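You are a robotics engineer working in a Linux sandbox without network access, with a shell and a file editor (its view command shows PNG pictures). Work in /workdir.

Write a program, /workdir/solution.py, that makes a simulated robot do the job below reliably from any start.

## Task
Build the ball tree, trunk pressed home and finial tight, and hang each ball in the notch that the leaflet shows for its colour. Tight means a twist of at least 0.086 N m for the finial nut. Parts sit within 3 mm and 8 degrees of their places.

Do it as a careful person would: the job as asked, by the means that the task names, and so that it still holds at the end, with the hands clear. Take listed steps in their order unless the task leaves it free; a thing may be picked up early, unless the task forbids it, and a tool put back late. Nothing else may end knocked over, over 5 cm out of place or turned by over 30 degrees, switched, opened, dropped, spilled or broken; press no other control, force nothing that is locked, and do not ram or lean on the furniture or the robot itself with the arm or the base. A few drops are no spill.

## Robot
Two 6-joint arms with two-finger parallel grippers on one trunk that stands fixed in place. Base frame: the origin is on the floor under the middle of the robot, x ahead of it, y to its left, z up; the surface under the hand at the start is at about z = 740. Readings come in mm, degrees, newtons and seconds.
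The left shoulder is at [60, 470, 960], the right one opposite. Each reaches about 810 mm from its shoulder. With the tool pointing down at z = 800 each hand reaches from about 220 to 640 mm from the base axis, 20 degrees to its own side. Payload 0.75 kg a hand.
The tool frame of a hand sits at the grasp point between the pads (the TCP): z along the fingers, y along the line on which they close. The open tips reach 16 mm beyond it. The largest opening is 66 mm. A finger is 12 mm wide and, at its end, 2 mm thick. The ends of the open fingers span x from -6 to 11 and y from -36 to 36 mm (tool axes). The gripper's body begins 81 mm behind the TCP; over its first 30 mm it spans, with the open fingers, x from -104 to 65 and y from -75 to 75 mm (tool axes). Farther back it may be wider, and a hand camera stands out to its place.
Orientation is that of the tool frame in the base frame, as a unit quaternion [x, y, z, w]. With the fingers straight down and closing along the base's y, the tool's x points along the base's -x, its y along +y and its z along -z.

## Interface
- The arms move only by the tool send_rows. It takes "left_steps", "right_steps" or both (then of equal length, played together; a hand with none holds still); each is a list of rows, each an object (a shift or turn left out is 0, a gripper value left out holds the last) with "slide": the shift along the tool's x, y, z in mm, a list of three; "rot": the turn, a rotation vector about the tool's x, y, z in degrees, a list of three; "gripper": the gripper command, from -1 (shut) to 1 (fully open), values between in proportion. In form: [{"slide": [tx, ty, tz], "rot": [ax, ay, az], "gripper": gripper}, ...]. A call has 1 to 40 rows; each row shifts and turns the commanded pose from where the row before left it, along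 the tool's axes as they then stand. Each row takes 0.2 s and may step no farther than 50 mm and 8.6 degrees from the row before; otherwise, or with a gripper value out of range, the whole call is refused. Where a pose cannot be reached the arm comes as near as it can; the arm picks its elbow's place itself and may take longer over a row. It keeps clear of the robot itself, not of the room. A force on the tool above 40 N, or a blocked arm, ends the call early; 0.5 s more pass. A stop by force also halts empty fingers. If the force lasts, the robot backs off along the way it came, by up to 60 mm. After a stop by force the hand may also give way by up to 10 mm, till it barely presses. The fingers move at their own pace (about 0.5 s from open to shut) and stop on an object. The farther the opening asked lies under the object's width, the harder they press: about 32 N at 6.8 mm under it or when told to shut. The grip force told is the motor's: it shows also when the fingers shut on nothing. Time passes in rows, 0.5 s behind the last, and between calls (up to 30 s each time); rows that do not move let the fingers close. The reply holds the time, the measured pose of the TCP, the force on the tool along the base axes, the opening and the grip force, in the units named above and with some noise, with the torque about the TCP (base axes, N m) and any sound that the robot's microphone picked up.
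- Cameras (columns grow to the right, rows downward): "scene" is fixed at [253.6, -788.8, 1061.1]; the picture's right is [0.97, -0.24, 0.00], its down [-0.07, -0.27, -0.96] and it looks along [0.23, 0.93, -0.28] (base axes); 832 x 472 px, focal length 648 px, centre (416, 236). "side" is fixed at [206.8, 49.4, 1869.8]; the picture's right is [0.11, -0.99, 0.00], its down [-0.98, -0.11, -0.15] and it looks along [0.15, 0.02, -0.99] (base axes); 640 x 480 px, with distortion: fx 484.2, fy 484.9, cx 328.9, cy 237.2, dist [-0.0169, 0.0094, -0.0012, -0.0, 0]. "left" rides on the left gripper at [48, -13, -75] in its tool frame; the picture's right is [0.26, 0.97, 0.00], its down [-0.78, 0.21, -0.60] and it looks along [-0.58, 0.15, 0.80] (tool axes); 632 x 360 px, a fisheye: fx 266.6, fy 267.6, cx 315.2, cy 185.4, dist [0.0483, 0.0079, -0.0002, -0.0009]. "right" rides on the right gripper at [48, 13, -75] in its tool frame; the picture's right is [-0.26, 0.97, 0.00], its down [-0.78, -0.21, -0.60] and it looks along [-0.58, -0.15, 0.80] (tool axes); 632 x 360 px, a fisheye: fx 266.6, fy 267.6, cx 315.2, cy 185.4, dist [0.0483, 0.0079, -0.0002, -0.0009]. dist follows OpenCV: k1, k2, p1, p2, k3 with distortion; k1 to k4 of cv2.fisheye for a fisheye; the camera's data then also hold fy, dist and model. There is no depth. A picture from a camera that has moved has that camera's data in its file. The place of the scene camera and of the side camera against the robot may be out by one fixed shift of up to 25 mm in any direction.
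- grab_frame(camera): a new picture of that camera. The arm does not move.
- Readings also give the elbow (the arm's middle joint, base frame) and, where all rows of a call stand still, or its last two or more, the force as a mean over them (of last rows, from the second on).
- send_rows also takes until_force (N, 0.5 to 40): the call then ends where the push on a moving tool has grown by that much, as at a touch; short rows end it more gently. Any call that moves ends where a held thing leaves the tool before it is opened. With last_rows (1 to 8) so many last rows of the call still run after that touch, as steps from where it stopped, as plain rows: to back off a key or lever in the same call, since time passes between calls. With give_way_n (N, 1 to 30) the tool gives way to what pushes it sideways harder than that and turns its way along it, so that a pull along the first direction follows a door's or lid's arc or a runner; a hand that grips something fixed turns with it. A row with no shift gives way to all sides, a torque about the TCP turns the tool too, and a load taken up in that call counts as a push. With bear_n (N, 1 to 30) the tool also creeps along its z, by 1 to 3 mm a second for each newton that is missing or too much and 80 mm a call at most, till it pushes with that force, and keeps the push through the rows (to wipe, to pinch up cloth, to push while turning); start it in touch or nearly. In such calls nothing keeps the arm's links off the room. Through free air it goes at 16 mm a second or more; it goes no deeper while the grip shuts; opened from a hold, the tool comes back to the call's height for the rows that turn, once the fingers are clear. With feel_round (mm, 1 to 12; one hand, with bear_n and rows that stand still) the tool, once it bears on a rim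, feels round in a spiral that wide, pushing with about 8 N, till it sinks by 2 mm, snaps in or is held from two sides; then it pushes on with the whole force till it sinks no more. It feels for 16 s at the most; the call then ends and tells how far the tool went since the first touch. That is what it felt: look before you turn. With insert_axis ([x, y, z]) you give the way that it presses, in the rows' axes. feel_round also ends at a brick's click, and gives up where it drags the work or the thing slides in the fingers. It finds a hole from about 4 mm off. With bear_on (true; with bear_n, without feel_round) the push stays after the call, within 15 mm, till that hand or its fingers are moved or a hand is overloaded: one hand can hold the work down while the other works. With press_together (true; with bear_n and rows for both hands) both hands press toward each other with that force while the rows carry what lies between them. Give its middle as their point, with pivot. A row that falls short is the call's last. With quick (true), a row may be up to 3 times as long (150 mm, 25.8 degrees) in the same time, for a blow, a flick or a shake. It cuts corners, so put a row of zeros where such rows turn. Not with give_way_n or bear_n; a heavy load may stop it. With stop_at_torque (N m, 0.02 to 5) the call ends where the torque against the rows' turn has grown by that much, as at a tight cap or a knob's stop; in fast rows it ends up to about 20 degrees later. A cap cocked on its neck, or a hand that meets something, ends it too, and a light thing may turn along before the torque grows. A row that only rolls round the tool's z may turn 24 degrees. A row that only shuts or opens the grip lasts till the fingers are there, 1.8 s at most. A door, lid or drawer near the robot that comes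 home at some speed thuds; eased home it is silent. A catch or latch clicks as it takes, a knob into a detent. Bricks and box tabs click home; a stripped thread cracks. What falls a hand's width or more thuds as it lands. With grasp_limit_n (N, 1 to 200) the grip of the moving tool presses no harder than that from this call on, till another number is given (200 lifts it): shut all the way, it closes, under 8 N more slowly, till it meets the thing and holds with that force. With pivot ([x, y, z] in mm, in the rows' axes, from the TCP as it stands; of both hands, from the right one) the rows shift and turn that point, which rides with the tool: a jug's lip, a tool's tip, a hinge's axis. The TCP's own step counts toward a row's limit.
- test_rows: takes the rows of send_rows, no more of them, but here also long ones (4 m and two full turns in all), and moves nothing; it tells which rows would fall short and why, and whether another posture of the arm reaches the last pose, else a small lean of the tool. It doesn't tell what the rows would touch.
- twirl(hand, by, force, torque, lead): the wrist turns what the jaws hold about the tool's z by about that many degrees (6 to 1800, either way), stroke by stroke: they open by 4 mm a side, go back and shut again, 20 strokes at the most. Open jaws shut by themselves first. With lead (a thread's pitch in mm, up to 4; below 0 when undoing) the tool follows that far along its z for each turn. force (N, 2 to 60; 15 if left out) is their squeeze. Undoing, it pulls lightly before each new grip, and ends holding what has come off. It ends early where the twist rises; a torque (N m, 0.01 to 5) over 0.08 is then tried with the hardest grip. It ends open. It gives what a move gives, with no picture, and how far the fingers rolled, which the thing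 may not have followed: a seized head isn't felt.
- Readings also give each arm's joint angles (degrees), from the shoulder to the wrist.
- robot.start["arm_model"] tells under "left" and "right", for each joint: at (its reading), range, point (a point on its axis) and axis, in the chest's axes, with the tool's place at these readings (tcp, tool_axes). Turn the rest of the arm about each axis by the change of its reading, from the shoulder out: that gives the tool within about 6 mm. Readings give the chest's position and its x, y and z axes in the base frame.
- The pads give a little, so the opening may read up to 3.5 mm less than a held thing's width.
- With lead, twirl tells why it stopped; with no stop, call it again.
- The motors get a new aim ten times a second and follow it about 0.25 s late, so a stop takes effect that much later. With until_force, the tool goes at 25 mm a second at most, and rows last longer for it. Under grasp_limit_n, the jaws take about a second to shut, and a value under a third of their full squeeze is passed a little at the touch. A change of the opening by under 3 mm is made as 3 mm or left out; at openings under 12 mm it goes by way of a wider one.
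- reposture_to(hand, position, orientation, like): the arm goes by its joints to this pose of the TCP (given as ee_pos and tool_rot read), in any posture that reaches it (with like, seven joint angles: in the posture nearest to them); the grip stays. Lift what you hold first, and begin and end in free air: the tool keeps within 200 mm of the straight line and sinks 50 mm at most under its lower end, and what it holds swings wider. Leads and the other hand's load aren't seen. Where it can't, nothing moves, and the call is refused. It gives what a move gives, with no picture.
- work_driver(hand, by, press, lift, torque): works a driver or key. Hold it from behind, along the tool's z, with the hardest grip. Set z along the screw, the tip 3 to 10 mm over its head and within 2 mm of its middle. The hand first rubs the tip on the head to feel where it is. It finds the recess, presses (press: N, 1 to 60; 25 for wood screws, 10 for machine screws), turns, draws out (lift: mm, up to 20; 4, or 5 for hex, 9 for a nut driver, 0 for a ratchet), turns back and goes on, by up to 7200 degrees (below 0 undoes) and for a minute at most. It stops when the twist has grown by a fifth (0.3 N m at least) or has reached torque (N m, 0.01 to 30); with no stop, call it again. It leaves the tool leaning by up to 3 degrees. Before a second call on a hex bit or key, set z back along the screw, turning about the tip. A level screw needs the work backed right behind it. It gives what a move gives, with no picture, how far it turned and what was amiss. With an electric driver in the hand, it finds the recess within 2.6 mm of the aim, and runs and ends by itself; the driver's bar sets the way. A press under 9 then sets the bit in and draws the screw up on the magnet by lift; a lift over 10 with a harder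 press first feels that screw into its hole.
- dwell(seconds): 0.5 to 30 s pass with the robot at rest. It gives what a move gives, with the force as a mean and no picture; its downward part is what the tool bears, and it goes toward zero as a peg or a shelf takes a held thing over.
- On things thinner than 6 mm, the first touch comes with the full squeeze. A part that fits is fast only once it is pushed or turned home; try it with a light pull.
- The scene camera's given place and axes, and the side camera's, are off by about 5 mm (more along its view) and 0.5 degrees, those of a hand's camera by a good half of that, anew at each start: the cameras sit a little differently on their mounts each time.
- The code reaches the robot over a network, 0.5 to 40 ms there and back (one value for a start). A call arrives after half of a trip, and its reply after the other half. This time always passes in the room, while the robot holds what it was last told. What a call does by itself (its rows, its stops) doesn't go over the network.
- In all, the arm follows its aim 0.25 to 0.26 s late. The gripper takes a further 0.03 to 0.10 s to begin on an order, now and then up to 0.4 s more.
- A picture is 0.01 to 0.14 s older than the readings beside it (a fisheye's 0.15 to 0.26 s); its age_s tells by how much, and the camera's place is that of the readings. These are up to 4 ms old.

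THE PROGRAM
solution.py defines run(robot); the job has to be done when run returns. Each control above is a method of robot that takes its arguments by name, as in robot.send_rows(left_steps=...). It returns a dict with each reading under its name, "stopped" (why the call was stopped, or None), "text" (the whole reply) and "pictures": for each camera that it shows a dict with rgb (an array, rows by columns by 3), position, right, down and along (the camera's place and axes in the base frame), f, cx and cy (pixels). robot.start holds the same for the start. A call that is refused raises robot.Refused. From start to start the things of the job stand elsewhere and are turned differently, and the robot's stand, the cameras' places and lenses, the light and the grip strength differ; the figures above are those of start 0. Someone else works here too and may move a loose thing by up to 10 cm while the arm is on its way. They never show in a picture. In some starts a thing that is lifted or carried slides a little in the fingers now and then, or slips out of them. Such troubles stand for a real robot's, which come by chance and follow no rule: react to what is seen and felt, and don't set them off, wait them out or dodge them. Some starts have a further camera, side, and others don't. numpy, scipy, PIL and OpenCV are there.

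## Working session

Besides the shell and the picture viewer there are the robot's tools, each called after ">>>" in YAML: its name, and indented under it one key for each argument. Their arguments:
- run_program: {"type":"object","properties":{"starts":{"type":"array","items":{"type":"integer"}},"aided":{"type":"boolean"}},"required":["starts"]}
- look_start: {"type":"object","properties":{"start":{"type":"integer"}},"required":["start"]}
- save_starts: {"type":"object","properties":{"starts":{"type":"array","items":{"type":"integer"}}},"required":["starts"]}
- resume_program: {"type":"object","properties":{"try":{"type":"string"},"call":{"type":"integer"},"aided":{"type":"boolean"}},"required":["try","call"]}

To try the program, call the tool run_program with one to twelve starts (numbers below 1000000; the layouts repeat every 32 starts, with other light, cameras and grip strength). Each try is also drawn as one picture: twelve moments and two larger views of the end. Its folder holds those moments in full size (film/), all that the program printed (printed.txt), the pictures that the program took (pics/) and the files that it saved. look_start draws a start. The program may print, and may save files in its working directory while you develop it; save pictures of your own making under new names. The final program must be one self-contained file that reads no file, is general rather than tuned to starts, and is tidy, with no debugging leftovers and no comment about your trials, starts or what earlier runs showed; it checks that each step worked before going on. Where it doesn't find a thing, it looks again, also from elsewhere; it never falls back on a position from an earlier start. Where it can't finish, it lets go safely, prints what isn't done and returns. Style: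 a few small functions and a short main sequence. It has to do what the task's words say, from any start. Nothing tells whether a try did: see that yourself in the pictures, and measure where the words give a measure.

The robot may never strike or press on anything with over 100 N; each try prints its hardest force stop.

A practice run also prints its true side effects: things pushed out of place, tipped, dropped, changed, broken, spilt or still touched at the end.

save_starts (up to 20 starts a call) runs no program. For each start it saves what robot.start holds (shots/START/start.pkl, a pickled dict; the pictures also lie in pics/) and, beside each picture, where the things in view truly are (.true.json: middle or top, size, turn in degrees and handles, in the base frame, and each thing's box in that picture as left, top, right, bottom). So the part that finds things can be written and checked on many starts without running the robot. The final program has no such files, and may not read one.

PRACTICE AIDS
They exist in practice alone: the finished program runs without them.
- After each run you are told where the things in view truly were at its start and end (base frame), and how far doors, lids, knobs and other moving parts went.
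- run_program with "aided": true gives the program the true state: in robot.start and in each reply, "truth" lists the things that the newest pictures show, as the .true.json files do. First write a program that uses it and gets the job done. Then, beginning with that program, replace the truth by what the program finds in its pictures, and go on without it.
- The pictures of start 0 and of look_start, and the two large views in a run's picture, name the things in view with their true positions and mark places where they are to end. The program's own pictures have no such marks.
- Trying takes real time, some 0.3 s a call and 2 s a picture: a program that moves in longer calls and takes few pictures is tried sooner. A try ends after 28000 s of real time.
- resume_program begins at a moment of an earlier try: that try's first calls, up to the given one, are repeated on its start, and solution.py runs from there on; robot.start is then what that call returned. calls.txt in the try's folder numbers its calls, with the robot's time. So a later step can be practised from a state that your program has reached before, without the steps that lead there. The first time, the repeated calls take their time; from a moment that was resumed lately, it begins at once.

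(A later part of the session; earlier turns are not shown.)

```bash
cd /workdir; wc -l src/*.py dev/*.py; cat src/10_geometry.py src/35_things.py src/40_hand.py
```

```text
   141 src/10_geometry.py
    62 src/20_camera.py
   156 src/30_outlines.py
    62 src/32_fit.py
   141 src/35_things.py
   228 src/40_hand.py
    40 src/45_calibrate.py
   135 src/50_search.py
   109 src/55_scene.py
   281 src/60_plan.py
   115 src/70_look.py
   177 src/80_moves.py
   128 src/90_job.py
    36 dev/dry.py
    44 dev/dry2.py
     3 dev/edit.py
    16 dev/fr.py
   141 dev/lib.py
    14 dev/mont.py
    24 dev/percep.py
   143 dev/tail.py
    14 dev/tl.py
    28 dev/x1.py
  2238 total
"""Builds the ball tree and hangs its balls.

Lengths are in mm and angles in degrees. A pose is a 4 x 4 matrix; most functions also take arrays of poses.
"""
import collections
import copy
import itertools
from functools import cached_property

import cv2
import numpy as np
from scipy.optimize import least_squares
from scipy.spatial import cKDTree
from scipy.spatial.transform import Rotation

X, Y, Z = np.eye(3)
FLAT = X + Y
TABLE = 740.0
inverse = np.linalg.inv


class Trouble(Exception):
    """A step did not work."""


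# ---------------------------------------------------------------- geometry

def norm(v):
    return np.sqrt(np.square(v).sum(-1))


def unit(v):
    return np.asarray(v, float) / (norm(v)[..., None] + 1e-12)


def heading(v):
    return np.degrees(np.arctan2(v[..., 1], v[..., 0]))


def angle(a, b):
    return np.degrees(np.arccos(np.clip((unit(a) * unit(b)).sum(-1), -1, 1)))


def at(pose):
    return pose[..., :3, 3]


def axis(pose, k):
    return pose[..., :3, k]


def shift(v):
    pose = np.tile(np.eye(4), np.shape(v)[:-1] + (1, 1))
    pose[..., :3, 3] = v
    return pose


def turn(vector):
    pose = shift(np.zeros(np.shape(vector)))
    matrices = Rotation.from_rotvec(np.reshape(vector, (-1, 3)), degrees=True).as_matrix()
    pose[..., :3, :3] = matrices.reshape(np.shape(vector) + (3,))
    return pose


def about(line, degrees):
    return turn(np.multiply.outer(degrees, line))


def turn_vector(pose):
    return Rotation.from_matrix(pose[..., :3, :3]).as_rotvec(degrees=True)


def put_at(pose, place):
    return shift(place - at(pose)) @ pose


def frame(z, x):
    """The rotation with this z axis and an x axis near the given one."""
    y = unit(np.cross(z, x))
    pose = shift(0 * y)
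    pose[..., :3, :3] = np.stack(np.broadcast_arrays(np.cross(y, unit(z)), y, unit(z)), -1)
    return pose


def placed(pose, points):
    origin = at(pose) if np.ndim(points) == 1 else at(pose)[..., None, :]
    return points @ pose[..., :3, :3].swapaxes(-1, -2) + origin


def product(*sets):
    """Every chain of one pose from each set."""
    poses = np.eye(4)[None]
    for more in sets:
        poses = (poses[:, None] @ np.reshape(more, (-1, 4, 4))).reshape(-1, 4, 4)
    return poses


def between(a, b, step=25, swing=6):
    """Poses along the straight way from a (left out) to b."""
    spin = turn_vector(inverse(a) @ b)
    n = int(max(norm(at(b) - at(a)) / step, norm(spin) / swing)) + 1
    t = np.arange(1, n + 1) / n
    return shift(np.outer(t, at(b) - at(a))) @ a @ about(spin, t)


def downward(yaw, lean=0, roll=0):
    """Fingers down, leaning toward the heading yaw; without roll the camera is on the lower side."""
    return product(about(Z, yaw), about(Y, 180 - np.array(lean)), about(Z, roll)).squeeze()


def spokes(n):
    return axis(about(Z, np.arange(n) * 360 / n), 0)


# ---------------------------------------------------------------- the arms

SHOULDER = {"left": np.array([60, 470, 960.0]), "right": np.array([60, -470, 960.0])}
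JOINT_LOW = np.array([-120, -90, 27, -160, 4, -170])
JOINT_HIGH = np.array([120, 70, 170, 160, 123, 170])
ELBOW, FOREARM, WRIST = np.array([59.55, 0, 300]), 300.0, 200.0


def elbow_pose(q):
    return about(Z, q[..., 0]) @ about(Y, q[..., 1]) @ shift(ELBOW) @ about(Y, q[..., 2])


def forward(q):
    """The pose of the tool, seen from the shoulder."""
    wrist = elbow_pose(q) @ shift(Z * FOREARM)
    return wrist @ about(Z, q[..., 3]) @ about(Y, q[..., 4]) @ about(Z, q[..., 5]) @ shift(Z * WRIST)


def backward(pose):
    """The joint angles for a pose seen from the shoulder. Beyond its reach the arm is stretched."""
    w, upper = at(pose) - axis(pose, 2) * WRIST, norm(ELBOW)
    bend = np.arccos(np.clip((norm(w) ** 2 - upper ** 2 - FOREARM ** 2) / (2 * upper * FOREARM), -1, 1))
    rise = np.arctan2(norm(w * FLAT), w[..., 2]) - np.arctan2(FOREARM * np.sin(bend), upper + FOREARM * np.cos(bend))
    bend, rise, crank = np.degrees(bend), np.degrees(rise), heading(ELBOW[::-2])
    wrist = about(Y, -rise - bend) @ about(Z, -heading(w)) @ pose
    return np.stack([heading(w), rise - crank, bend + crank, heading(axis(wrist, 2)), angle(axis(wrist, 2), Z),
                     heading(wrist[..., 2, :2] * [-1, 1])], -1)


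# ---------------------------------------------------------------- the things

def brick(low, high, step=6):
    ticks = [np.linspace(a, b, int((b - a) / step) + 2) for a, b in zip(low, high)]
    return np.stack(np.meshgrid(*ticks), -1).reshape(-1, 3)


def turned(profile, step=5):
    """Points on a turned shape whose profile lists (radius, height)."""
    rz = np.concatenate([np.linspace(a, b, int(norm(np.subtract(b, a)) / step) + 2)
                         for a, b in zip(profile, profile[1:])])
    return np.unique(np.concatenate([spokes(int(r * 6.3 / step) + 1) * r + Z * z for r, z in rz]), axis=0)


def globe(radius):
    return turned(spokes(24)[:13, 1::-1] * radius)


class Kind:
    """What things of one sort have in common.

    The body holds points on the surface. Loose on the table, the middle is at the given level, and the thing is in
    one of its postures, turned by one of its yaws. A fit that reaches the mark is believed.
    """

    def __init__(self, name, shape, body, level, postures=np.eye(4), yaws=(0,), middle=0 * Z, colour="wood", mark=.55):
        self.name, self.shape, self.body, self.level, self.middle = name, shape, body, level, middle
        self.postures, self.yaws, self.colour, self.mark = product(postures), yaws, colour, mark

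    def posed(self, place, turns):
        return shift(place) @ turns @ shift(-self.middle)


THIRDS = about(Z, [0, 30, 60])
RING_POINTS = np.roll(spokes(24), 1, axis=1) * (RING + RING_BORE) / 2
BALL_BODY = np.r_[globe(BALL) - Z * RING_UP, RING_POINTS + 2 * X, RING_POINTS - 2 * X, np.outer([22, 66, 69], -Z)]
BALL_POSTURES = np.r_[about(Z, range(0, 180, 10)),
                      product(about(Z, range(0, 360, 8)), about(Y, [10, 20, 82, 90, 98, 104, 110]), about(Z, range(0, 180, 15)))]
TRUNK_BODY = np.r_[brick([-7, -7, -TENON], [7, 7, 0]), turned([(12, 0), (12, COLLAR), (6, COLLAR)]),
                   brick([-5, -5, COLLAR], [5, 5, SHANK_TOP]), turned([(3, SHANK_TOP), (3, STUD_TOP)])]

BASE = Kind("base", base_outline, turned([(0, 0), (70, 0), (70, -BASE_HIGH)]), BASE_HIGH, THIRDS)
BOARD = Kind("board", board_outline, brick([-135, -66, -BOARD_HIGH], [135, 66, 0], 8), BOARD_HIGH, yaws=range(0, 180, 3))
BLOCK = Kind("block", block_outline, brick([-45, -45, -BLOCK_HIGH], [45, 45, 0], 8), BLOCK_HIGH, yaws=range(0, 90, 4))
TRUNK = Kind("trunk", trunk_outline, TRUNK_BODY, 12, about(Y, 90), range(0, 360, 3), 50 * Z, mark=.45)
ARM = Kind("arm", arm_outline, np.r_[brick([-140, -3, -7], [140, 3, 5], 7), brick([-13, -13, -7], [13, 13, 7])], 7,
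           yaws=range(0, 180, 2), mark=.45)
BEAD = Kind("bead", bead_outline, globe(20.3).clip([-21, -21, -16], [21, 21, 16]), 16, THIRDS, colour="green")
NUT = Kind("finial", nut_outline, turned([(0, 0)] + NUT_PROFILE) - 14 * Z, 14,
           np.r_[[np.eye(4)], product(about(Z, range(0, 360, 30)), about(Y, 98))])
BALLS = {colour: Kind(colour + " ball", ball_outline, BALL_BODY, 28, BALL_POSTURES, middle=-Z * RING_UP, colour=colour,
                      mark=.42) for colour in ("red", "blue", "cream", "yellow")}
BALL_KINDS, SUPPORTS = list(BALLS.values()), [BASE, BOARD, BLOCK]


class Thing:
    """A thing with its pose. It moves with its holder, which is another thing or a hand."""

    def __init__(self, kind, pose):
        self.kind, self.holder, self.local, self.parts = kind, None, pose, []
        self.seat, self.rest = None, pose

    @property
    def pose(self):
        return self.local if self.holder is None else self.holder.pose @ self.local

    @pose.setter
    def pose(self, pose):
        self.local = pose if self.holder is None else inverse(self.holder.pose) @ pose

    def give_to(self, holder):
        pose = self.pose
        if self.holder:
            self.holder.parts.remove(self)
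        if holder:
            holder.parts.append(self)
        self.holder, self.pose = holder, pose

    @property
    def family(self):
        return [self] + [member for part in self.parts for member in part.family]

    @property
    def root(self):
        return self.holder.root if isinstance(self.holder, Thing) else self

    @property
    def mark(self):
        return self.kind.mark - .15 * bool(self.root.parts)

    def outline(self, eye):
        """The outline of the thing with its parts, but without the balls, which swing."""
        parts = [moved(part.outline(placed(inverse(part.local), eye)), part.local)
                 for part in self.parts if part.kind not in BALL_KINDS]
        return np.concatenate([self.own_outline(eye)] + parts)

    def own_outline(self, eye):
        """The outline without any hole that the trunk fills."""
        rows = self.kind.shape(eye)
        return rows[rows[:, 9] != HOLE] if self.root.parts else rows

    def level(self):
        """Sets a support flat on the table."""
        self.pose = shift(at(self.pose) * FLAT + Z * (TABLE + self.kind.level)) @ about(Z, heading(axis(self.pose, 0)))

    @property
    def points(self):
        return placed(self.pose, self.kind.body)

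    @property
    def bulk(self):
        """A few hundred points on the thing and on all that it holds, in its own frame."""
        points = placed(inverse(self.pose), np.concatenate([member.points for member in self.family]))
        return points[::len(points) // 300 + 1]

    @property
    def middle(self):
        return placed(self.pose, self.kind.middle)

    @property
    def tilt(self):
        return angle(axis(self.pose, 2), Z)


class Room:
    """Tells how far points are from the floor, the robot's trunk and two sets of obstacles."""

    PLATFORM = np.array([185, 900])
    DOUBT = 5

    def __init__(self, rough=(), exact=(), floor=TABLE):
        self.floor = floor
        self.sets = [(cKDTree(np.concatenate(points)), doubt)
                     for points, doubt in ((rough, self.DOUBT), (exact, 0)) if len(points)]

    def distance(self, points, limit=70):
        found = [points[..., 2] - self.floor, norm((points[..., ::2] - self.PLATFORM).clip(0)) - self.DOUBT]
        found += [tree.query(points, distance_upper_bound=limit)[0] - doubt for tree, doubt in self.sets]
        return np.min(found, 0)


# ---------------------------------------------------------------- moving a hand

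LENS_AXES = np.array([[-.2551, .9669, -.0004], [-.7754, -.2048, -.5973], [-.5776, -.1521, .802]]).T
FRICTION = np.array([.3, .62, .42, .1, .1, .25])
OPEN = 66.0
# Spheres (x, y, z, radius) that stand for a finger, counted from its inner face, and for the gripper's body.
FINGER = np.array([(x, r + z * (z < 0) / -9, z, r) for z, r, xs in (
    (15, 1.5, (0, 7.5)), (9, 2.5, (-1, 7.5)), (1, 4, (-2, 3, 8)), (-9, 6.5, (-3, 8)), (-21, 9, (-6, 9)),
    (-34, 11, (-10, 2, 15)), (-47, 11, (-14, 2, 20)), (-60, 12, (-8, 12))) for x in xs])
BODY = np.array([(x, y, -83, 17) for x in (-11, 11) for y in range(-63, 64, 18)]
                + [(32, 11, -78, 15), (50, 11, -76, 21), (-12, -8, -112, 32), (-12, 8, -112, 32), (-55, 0, -118, 27)]
                + [(x, y, -112, 25) for x in (-85, -108) for y in (-11, 11)] + [(0, 0, -155, 44), (0, 0, -200, 44)])
FOREARM_SPHERES = np.array([(0, 0, z, 45) for z in range(0, 300, 45)])


class Hand:
    """An arm with its gripper and camera. Poses are true ones: the errors of the readings are taken out."""

    def __init__(self, robot, side):
        self.robot, self.side = robot, side
        self.mirror = np.array([1, -1 if side == "left" else 1, 1])
        self.lens = shift(self.mirror * [48.65, 12.47, -74.24]) @ frame(
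            self.mirror * LENS_AXES[:, 2], self.mirror * LENS_AXES[:, 0] * self.mirror[1])
        self.errors = np.zeros(15)
        self.sag = np.zeros(6)
        self.parts, self.grips, self.parked, self.table_tones = [], None, False, None
        self.read(robot.start)
        self.command = self.reading

    @property
    def shoulder(self):
        return SHOULDER[self.side] + self.errors[6:9]

    @property
    def pose(self):
        return self.true_pose(self.q)

    @property
    def load(self):
        return self.parts[0] if self.parts else None

    def true_pose(self, q):
        return shift(self.shoulder) @ forward(q + self.errors[:6])

    def true_lens(self):
        return put_at(turn(self.errors[12:]) @ self.lens, at(self.lens) + self.errors[9:12])

    def joints(self, poses):
        return backward(shift(-self.shoulder) @ poses) - self.errors[:6]

    def slack(self, poses):
        """By how many degrees the joints stay within their limits."""
        q = self.joints(poses)
        return np.minimum(q - JOINT_LOW, JOINT_HIGH - q).min(-1)

    def bearing(self, point):
        return heading(point - self.shoulder)

    def range(self, point):
        return norm((point - self.shoulder) * FLAT)

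    def clearance(self, poses, opening, room, spare=0, limit=25):
        """The least gap between the room and the arm. All but the fingers count as thicker by spare."""
        finger = FINGER + [0, opening / 2, 0, 0]
        elbow = shift(self.shoulder) @ elbow_pose(self.joints(poses) + self.errors[:6])
        parts = ((poses, np.r_[finger, finger * [1, -1, 1, 1]], 0), (poses, BODY * np.r_[self.mirror, 1], spare),
                 (elbow, FOREARM_SPHERES, spare))
        return np.min([(room.distance(placed(pose, spheres[:, :3]), spheres[:, 3].max() + more + limit + room.DOUBT)
                        - spheres[:, 3] - more).min(-1) for pose, spheres, more in parts], 0).clip(None, limit)

    def gaps(self, poses, opening, room):
        """The least gap between the room and the arm with its load."""
        gaps = self.clearance(poses, opening, room)
        if self.load:
            gaps = np.minimum(gaps, room.distance(placed(poses @ self.load.local, self.load.bulk), 30).min(-1))
        return gaps

    def read(self, reply):
        self.reading = shift(reply[self.side + "_ee_pos"] - SHOULDER[self.side])
        self.reading[:3, :3] = Rotation.from_quat(reply[self.side + "_tool_rot"]).as_matrix()
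        self.q = backward(self.reading)
        self.width = reply[self.side + "_grip_width"]
        self.force = np.array(reply[self.side + "_contact_force"])
        self.twist = reply[self.side + "_torque"] @ axis(self.reading, 2)
        self.reply = reply

    def follows(self, q, command):
        """Where friction lets joints at q come to rest under a commanded pose."""
        aim = backward(command) + self.sag
        return np.clip(q, aim - FRICTION, aim + FRICTION)

    def send(self, commands, opening=None, free=True, **options):
        """Sends commanded poses as rows. Moves in free air refine what is known of the sag."""
        poses, expected = [self.command], self.q
        for command in commands:
            poses += list(between(poses[-1], command, 48, 8.3))
            expected = self.follows(expected, command)
        steps = inverse(poses[:-1]) @ poses[1:]
        rows = [{"slide": at(step).tolist(), "rot": turn_vector(step).tolist()} for step in steps]
        if opening is not None:
            rows[0]["gripper"] = float(np.clip(2 * opening / OPEN - 1, -1, 1))
        for i in range(0, len(rows), 40):
            self.read(self.robot.send_rows(**{self.side + "_steps": rows[i:i + 40]}, **options))
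            if self.reply["stopped"]:
                self.command = self.reading
                if "until_force" in options:
                    return
                raise Trouble("the %s hand stopped: %s" % (self.side, self.reply["stopped"]))
        self.command = poses[-1]
        if free:
            self.sag += .6 * np.clip(self.q - expected, -1.5, 1.5)

    def track(self, path, **options):
        """Follows joint readings, each commanded ahead by the friction that will hold it back."""
        q, way, commands = self.q, np.zeros(6), []
        for i, goal in enumerate(path):
            ahead = path[min(i + 2, len(path) - 1)] - q
            way = np.where(abs(ahead) > .12, np.sign(ahead), way)
            commands.append(forward(goal - self.sag + way * FRICTION))
            q = goal
        self.send(commands + commands[-1:], **options)

    def line(self, *poses, step=20, **options):
        """Moves straight through the poses."""
        path = np.concatenate([between(a, b, step) for a, b in zip((self.pose,) + poses, poses)])
        if self.slack(path).min() < -3:
            raise Trouble("the %s hand cannot reach there" % self.side)
        self.track(self.joints(path), **options)

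    def nudge(self, goal, point):
        """Moves a point of the tool toward a goal near by, by a shift alone, which is finer than a turn."""
        command = self.command
        for _ in range(30):
            miss = goal - placed(self.true_pose(self.follows(self.q, command)), point)
            command = shift(.6 * miss) @ command
        self.send(between(self.command, command, 4))

    def trim(self, goal, point=0 * Z):
        for _ in range(4):
            if norm(placed(self.pose, point) - goal) > 1:
                self.nudge(goal, point)

    def sink(self, goal, point, pace):
        """Lowers a point of the tool plumb to the goal, or until it is stopped. Returns the height that is left."""
        heights, sag = [placed(self.pose, point)[2] - goal[2]], self.sag.copy()
        while heights[-1] > .7:
            if len(heights) > 4 and heights[-5] - heights[-1] < 1.5:
                self.sag = sag
                break
            self.nudge(goal + Z * max(heights[-1] - pace, 0), point)
            heights.append(placed(self.pose, point)[2] - goal[2])
        return heights[-1]

    def raised(self, q, height):
        """Joint readings like these that have the TCP at least about this high."""
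        pose = self.true_pose(q)
        wrist = placed(pose, -Z * WRIST) - self.shoulder + Z * max(height - at(pose)[2], 0)
        reach = min(norm(wrist * FLAT), np.sqrt(max(590 ** 2 - wrist[2] ** 2, 1)))
        arm = self.joints(shift(self.shoulder + unit(wrist * FLAT) * reach + Z * (wrist[2] + WRIST)))[:3]
        pitch = q[4] + (q[1:3] - arm[1:]).sum() * np.cos(np.radians(q[3]))
        return np.clip(np.r_[arm, q[3], pitch, q[5]], JOINT_LOW, JOINT_HIGH)

    def judge(self, stops, opening, room):
        """A path through these joint readings, and by how much it comes closer to the room than it should."""
        path = np.concatenate([np.linspace(a, b, int(max(abs(b - a) / [4, 3, 4, 7, 7, 7])) + 2)
                               for a, b in zip(stops, stops[1:]) if abs(b - a).max() > .5] + [stops[-1:]])
        poses = self.true_pose(np.insert(path, range(1, len(path)), (path[1:] + path[:-1]) / 2, 0))
        gaps = self.gaps(poses, opening, room)
        wanted = np.minimum(*[gaps[i] - 2 + .1 * norm(at(poses) - at(poses[i])) for i in (0, -1)]).clip(None, 22)
        return (wanted - gaps).max(), path, stops

    def travel(self, goal, room, opening=None):
        """Goes to a pose by the lowest way that is free. If none is, the best one is bent at random until it is."""
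        end, best, random = self.joints(goal), (np.inf,), np.random.default_rng(0)
        self.parked = False
        for height in [0, 860, 900, 950, 1000, 1050, 1100, 1160, 1230] + 200 * [None]:
            if height is None:
                bends = np.clip(best[2][1:3] + random.normal(0, 7, (2, 6)), JOINT_LOW, JOINT_HIGH)
            else:
                bends = self.raised(self.q, height), self.raised(end, height)
            way = self.judge(np.array([self.q, *bends, end]), max(opening or 0, self.width), room)
            best = min(best, way, key=lambda option: option[0])
            if best[0] < (4 if height is None else 0):
                break
        if best[0] > 14:
            raise Trouble("the %s hand finds no free way" % self.side)
        self.track(best[1], opening=opening)

    def grip(self, opening, force=200):
        self.send([self.command] * 3, opening, free=False, grasp_limit_n=force)

    def release(self, opening):
        self.grip(opening)
        if self.load:
            self.load.give_to(None)

    def look(self):
        self.read(self.robot.dwell(seconds=.5))
        return View(self.robot.grab_frame(camera=self.side)["pictures"][self.side], self)

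    def facing(self, target, turns, distance):
        """The poses with these orientations from which the camera sees the target between the fingers."""
        sight = unit([-.36, -self.mirror[1] * .12, .92])
        return shift(target) @ turns @ shift(-at(self.lens) - np.multiply.outer(distance, sight))

    def park(self, room):
        bearing = 15 if self.side == "left" else -10
        place = self.shoulder * FLAT + placed(about(Z, bearing), [260, 0, 1090])
        self.travel(put_at(downward(bearing), place), room)
        self.parked = True

    def viewpoint(self, target, room, others=()):
        """A free pose near by that shows the target from the side, and not as the other views do."""
        turns = downward(self.bearing(target) + np.arange(0, 360, 20), (0, 15, 30, 45), (0, 60, -60))
        poses = np.concatenate([self.facing(target, turns, distance) for distance in (175, 215, 270)])
        poses = poses[self.slack(poses) > 3]
        sights = placed(poses, at(self.lens)) - target
        cost = (abs(self.joints(poses) - self.q) @ [.3, .3, .3, .1, .1, .1] + .4 * norm(sights)
                + abs(angle(sights, Z) - 38))
        for view in others:
            cost += 2 * np.maximum(45 - angle(sights, view.eye - target), 0)
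        for i in np.argsort(cost)[:200]:
            line = target + np.outer(np.arange(60, 160, 10), unit(sights[i]))
            if self.clearance(poses[i], OPEN, room) > 22 and room.distance(line).min() > 2:
                return poses[i]
        raise Trouble("the %s hand gets no view of it" % self.side)
```

```bash
cd /workdir; cat src/70_look.py src/80_moves.py
```

```text
# ---------------------------------------------------------------- keeping track of things

WIDE = (14, 10, 7, 5, 3, 2, 2)


SLIDES = product(shift(np.outer([0, 2.5, 5, 8, -2.5], Z)), about(Y, [0, 4, -4]))
SLIPS = product(shift([0 * X, 6 * X, -6 * X, 6 * Z, 12 * Z]), about(Y, range(-60, 61, 12)))


def refit_load(view, hand):
    """Finds how the load sits in the fingers. That it has slid or turned is believed only on good evidence."""
    load = hand.load
    pivot = put_at(hand.pose, placed(load.pose, hand.grips.point))
    best = Fit([view], load.outline, load.pose, [2, .7, 2, .7, 1, .7], WIDE[2:], pivot)
    for changes, margin in ((SLIDES, .06), (SLIPS, .15)):
        fits = [Fit([view], load.outline, start, [3, .7, 3, 3, 6, 3], WIDE[1:], pivot)
                for start in pivot @ changes @ inverse(pivot) @ load.pose]
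        best = max([best] + [fit for fit in fits if fit.score > best.score + margin and fit.good.sum() > best.good.sum()],
                   key=lambda fit: fit.score)
        if best.score > load.mark:
            break
    if best.score > load.mark - .1:
        load.pose = best.pose


def look(hand):
    """A view in which the hand's load, if any, has been found and masked."""
    view = hand.look()
    if hand.load:
        if hand.width < hand.grips.width - 7:
            raise Trouble("the %s slipped out of the fingers" % hand.load.kind.name)
        refit_load(view, hand)
        for member in hand.load.family:
            draw_hull(view.hidden, view.project(member.points))
    return view


def sight(views, thing):
    """Corrects the pose of a thing, and of what it is part of. Tells whether it is where it should be."""
    root = thing.root
    if root.kind in SUPPORTS:
        root.level()
    spread = [3, 3, 2, .6, .6, 2] if root.kind in SUPPORTS else [3, 3, 1.5, 2, 2, 5]
    change = Fit(views, root.outline, root.pose, spread, WIDE).pose @ inverse(root.pose)
    if all(Fit(views, member.own_outline, change @ member.pose, [.5] * 6, (3, 2)).score < member.kind.mark - .1
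           for member in root.family if member is root or member.kind in (TRUNK, ARM)):
        return False
    root.pose = change @ root.pose
    if thing.kind is ARM and thing.holder:
        thing.pose = Fit(views, thing.outline, thing.pose, [.7, .7, .7, .5, .5, 3], WIDE).pose
    return True


def close_views(scene, point):
    """Two views of a point from different sides."""
    left, right = scene.hands
    hand, views = left if left.range(point) < max(640, right.range(point)) else right, []
    for _ in range(2):
        scene.go(hand, hand.viewpoint(point, scene.room(), views), OPEN)
        views.append(look(hand))
    return views


def fit_on_entry(views, thing):
    """The best fit of a thing at its seat or anywhere on its way in."""
    places, site = thing.seat
    offsets = np.r_[places.entry[1:], [0 * Z]]
    offsets = np.concatenate([np.linspace(a, b, int(norm(b - a) / 5) + 2) for a, b in zip(offsets, offsets[1:])])
    starts = put_at(thing.pose, placed(places.site(site), offsets))
    if thing.kind in BALL_KINDS:
        return locate_ball(views, product(put_at(places.site(site), at(starts)), about(Z, [-15, 0, 15])))
    fits = [Fit(views, thing.outline, start, [1, 1, 2, 2, 2, 4], WIDE[3:]) for start in starts]
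    return max(fits, key=lambda fit: fit.score - .002 * norm(at(fit.pose) - at(places.site(site))))


def examine(scene, thing):
    """Finds the exact pose of a thing that is not held."""
    views = close_views(scene, placed(thing.pose, (thing.bulk.min(0) + thing.bulk.max(0)) / 2))
    if thing.holder or thing.parts:
        if not sight(views, thing.root):
            scene.stale = True
            raise Trouble("the %s is not where it was" % thing.root.kind.name)
        if not thing.seat:
            return
        fit = fit_on_entry(views, thing)
    else:
        along = axis(thing.pose, 2 if thing.kind is TRUNK else 0)
        fit = locate(thing.kind, views, thing.middle, heading(along) if thing.kind in (ARM, TRUNK) else 0)
    if fit.score < thing.mark:
        thing.give_to(None)
        thing.seat, scene.stale = None, True
        raise Trouble("the %s is not where it was" % thing.kind.name)
    thing.pose = thing.rest = fit.pose


def look_again(scene):
    """Surveys the table anew, since something has moved."""
    views = []
    for hand in sorted(scene.hands, key=lambda hand: hand.parked):
        scene.make_way_for(hand)
        room = Room([scene.walls, brick([200, -700, 850], [800, 900, 850], 15)],
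                    [thing.points for thing in scene.things if not thing.root.holder])
        views += survey_views(hand, room, look)
    known = []
    for thing in sorted(scene.things, key=lambda thing: thing.kind not in SUPPORTS):
        if thing.holder:
            continue
        if thing.kind not in SUPPORTS or not sight(best_views(views, thing.middle), thing):
            place, yaw, likeness = search(thing.kind, views, scene.top, known)
            if likeness > .25:
                thing.pose = thing.rest = locate(thing.kind, best_views(views, place), place, yaw).pose
        known += thing.family
    scene.stale = False


# ---------------------------------------------------------------- taking and putting

def take(scene, thing, hand, grips, grip):
    """Closes a hand on a thing."""
    scene.go(hand, thing.pose @ grip @ shift(-Z * APPROACH), grips.opening, thing)
    if not sight([look(hand)], thing):
        raise Trouble("the %s is not where it was" % thing.kind.name)
    for back in (20, 0):
        pose = thing.pose @ grip @ shift(-Z * back)
        hand.line(pose)
        hand.trim(at(pose))
    hand.grip(0, grips.force)
    if abs(hand.width - grips.width + 1) > 4.5:
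        raise Trouble("the fingers missed the %s" % thing.kind.name)
    hand.grips = grips


def hold(hand, thing):
    """Notes that a thing is between the fingers, which have drawn it to their middle."""
    thing.rest = thing.pose
    thing.give_to(hand)
    thing.local = shift(-Y * placed(thing.local, hand.grips.point)) @ thing.local
    thing.seat = None


def pick(scene, thing, plan):
    hand = plan.hand
    take(scene, thing, hand, plan.grips, plan.grip)
    path = shift(way_out(thing)) @ hand.pose
    hold(hand, thing)
    hand.line(*path, step=10)
    look(hand)


def lead_point(plan, offset):
    """Where the lead point of a thing is at an offset from its place."""
    return placed(plan.places.site(plan.site) @ shift(offset) @ plan.turn, plan.places.lead)


def carry_to(plan, thing, offset):
    """Moves the held thing straight to an offset from its place."""
    plan.hand.line(plan.places.site(plan.site) @ shift(offset) @ plan.turn @ inverse(thing.local), step=8)
    plan.hand.trim(lead_point(plan, offset), placed(thing.local, plan.places.lead))


def line_up(scene, thing, plan, offset):
    """Moves the held thing to an offset from its place, and corrects that by a look."""
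    holder = plan.places.holder
    carry_to(plan, thing, offset)
    view = look(plan.hand)
    if holder and not sight([view], holder):
        scene.stale = True
        raise Trouble("the %s is not where it was" % holder.kind.name)
    carry_to(plan, thing, offset)


def sinks_in(plan, thing):
    """Lowers the held thing along the last of its entry. Tells whether it was not caught on the way."""
    lead = placed(thing.local, plan.places.lead)
    return all(plan.hand.sink(lead_point(plan, offset), lead, pace) < plan.places.leeway
               for offset, pace in zip(plan.places.entry[2:], (2.5, 9)))


ASIDES = np.r_[[np.eye(4)] * 2, about(Z, [4, -4]), shift(1.3 * spokes(4)), shift(2.6 * spokes(8)[1::2])]


def enter(scene, thing, plan, passed):
    """Takes the held thing along the entry, a little aside if it is caught. Notes the offsets passed."""
    for offset in plan.places.entry[:2]:
        line_up(scene, thing, plan, offset)
        passed.append(offset)
    for k, aside in enumerate(ASIDES):
        attempt = plan._replace(turn=aside @ plan.turn)
        if k:
            line_up(scene, thing, attempt, plan.places.entry[1])
        if sinks_in(attempt, thing):
            return
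    raise Trouble("the %s does not go in" % thing.kind.name)


def put(scene, thing, plan):
    hand, places, passed = plan.hand, plan.places, []
    scene.go(hand, places.site(plan.site) @ shift(places.entry[0]) @ plan.turn @ inverse(thing.local))
    try:
        enter(scene, thing, plan, passed)
    except Trouble:
        for offset in reversed(passed):
            carry_to(plan, thing, offset)
        raise
    hand.release(plan.grips.opening)
    thing.pose = thing.rest = places.site(plan.site) @ plan.turn
    back_off(hand)


def back_off(hand):
    hand.line(hand.pose @ shift(-Z * APPROACH), step=10)


def recover(scene):
    """Notes what has been dropped, and frees the empty hands."""
    for hand in scene.hands:
        if hand.load and hand.width < hand.grips.width - 7:
            load = hand.load
            hand.release(hand.grips.opening)
            load.pose, scene.stale = put_at(load.rest, at(load.pose) * FLAT + at(load.rest) * Z), True
        if not hand.load and not hand.parked:
            hand.release(max(hand.width, 44))
            if hand.clearance(hand.pose, hand.width, scene.room()) < 15:
                back_off(hand)


def persist(scene, step, tries=6):
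    """Repeats a step until it tells that it is done, so long as it does not meet trouble too often."""
    for _ in range(4 * tries):
        try:
            if scene.stale:
                look_again(scene)
            if step():
                return
        except Trouble as trouble:
            tries -= 1
            print("Trouble: %s." % trouble)
            recover(scene)
            if not tries:
                raise
    raise Trouble("no way to go on was found")


def seated(thing):
    return bool(thing.seat) and norm(at(thing.pose) - at(thing.seat[0].site(thing.seat[1]))) < 5


def move_once(scene, thing, plan, goals=()):
    """Makes the next move of a plan: takes the thing up, or puts it down."""
    if not thing.holder or thing.holder is not plan.hand:
        return pick(scene, thing, plan)
    put(scene, thing, plan)
    if plan.places.holder and (plan.places in goals or thing.kind is TRUNK):
        thing.give_to(plan.places.holder)
        thing.seat = plan.places, plan.site


def move_aside(scene, thing):
    """Moves the nearest loose neighbour that can be moved away from a thing."""
    for other in sorted(scene.loose(*PARTS), key=lambda other: norm(other.middle - thing.middle))[1:4]:
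        if norm(other.middle - thing.middle) < 200 and next_move(scene, other, []):
            examine(scene, other)
            for _ in range(2):
                plan = next_move(scene, other, [])
                if not plan:
                    raise Trouble("the %s is in the way" % other.kind.name)
                move_once(scene, other, plan)
            return
    raise Trouble("the hands cannot get at the %s" % thing.kind.name)


def bring(scene, thing, *goals):
    """Takes a thing to one of the goals, by way of stopovers if need be, and sees that it is there."""
    def step():
        if thing.holder not in scene.hands:
            examine(scene, thing)
            if seated(thing) and thing.seat[0] in goals:
                return True
        plan = next_move(scene, thing, goals)
        if plan:
            move_once(scene, thing, plan, goals)
        elif thing.holder in scene.hands:
            raise Trouble("there is no place for the %s" % thing.kind.name)
        else:
            move_aside(scene, thing)

    persist(scene, step)
    if thing.kind not in BALL_KINDS:
        yaw = heading(axis(thing.local, 0)) if thing.kind is ARM else 90 * round(heading(axis(thing.local, 0)) / 90)
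        thing.local = thing.seat[0].sites[0] @ about(Z, yaw)
```

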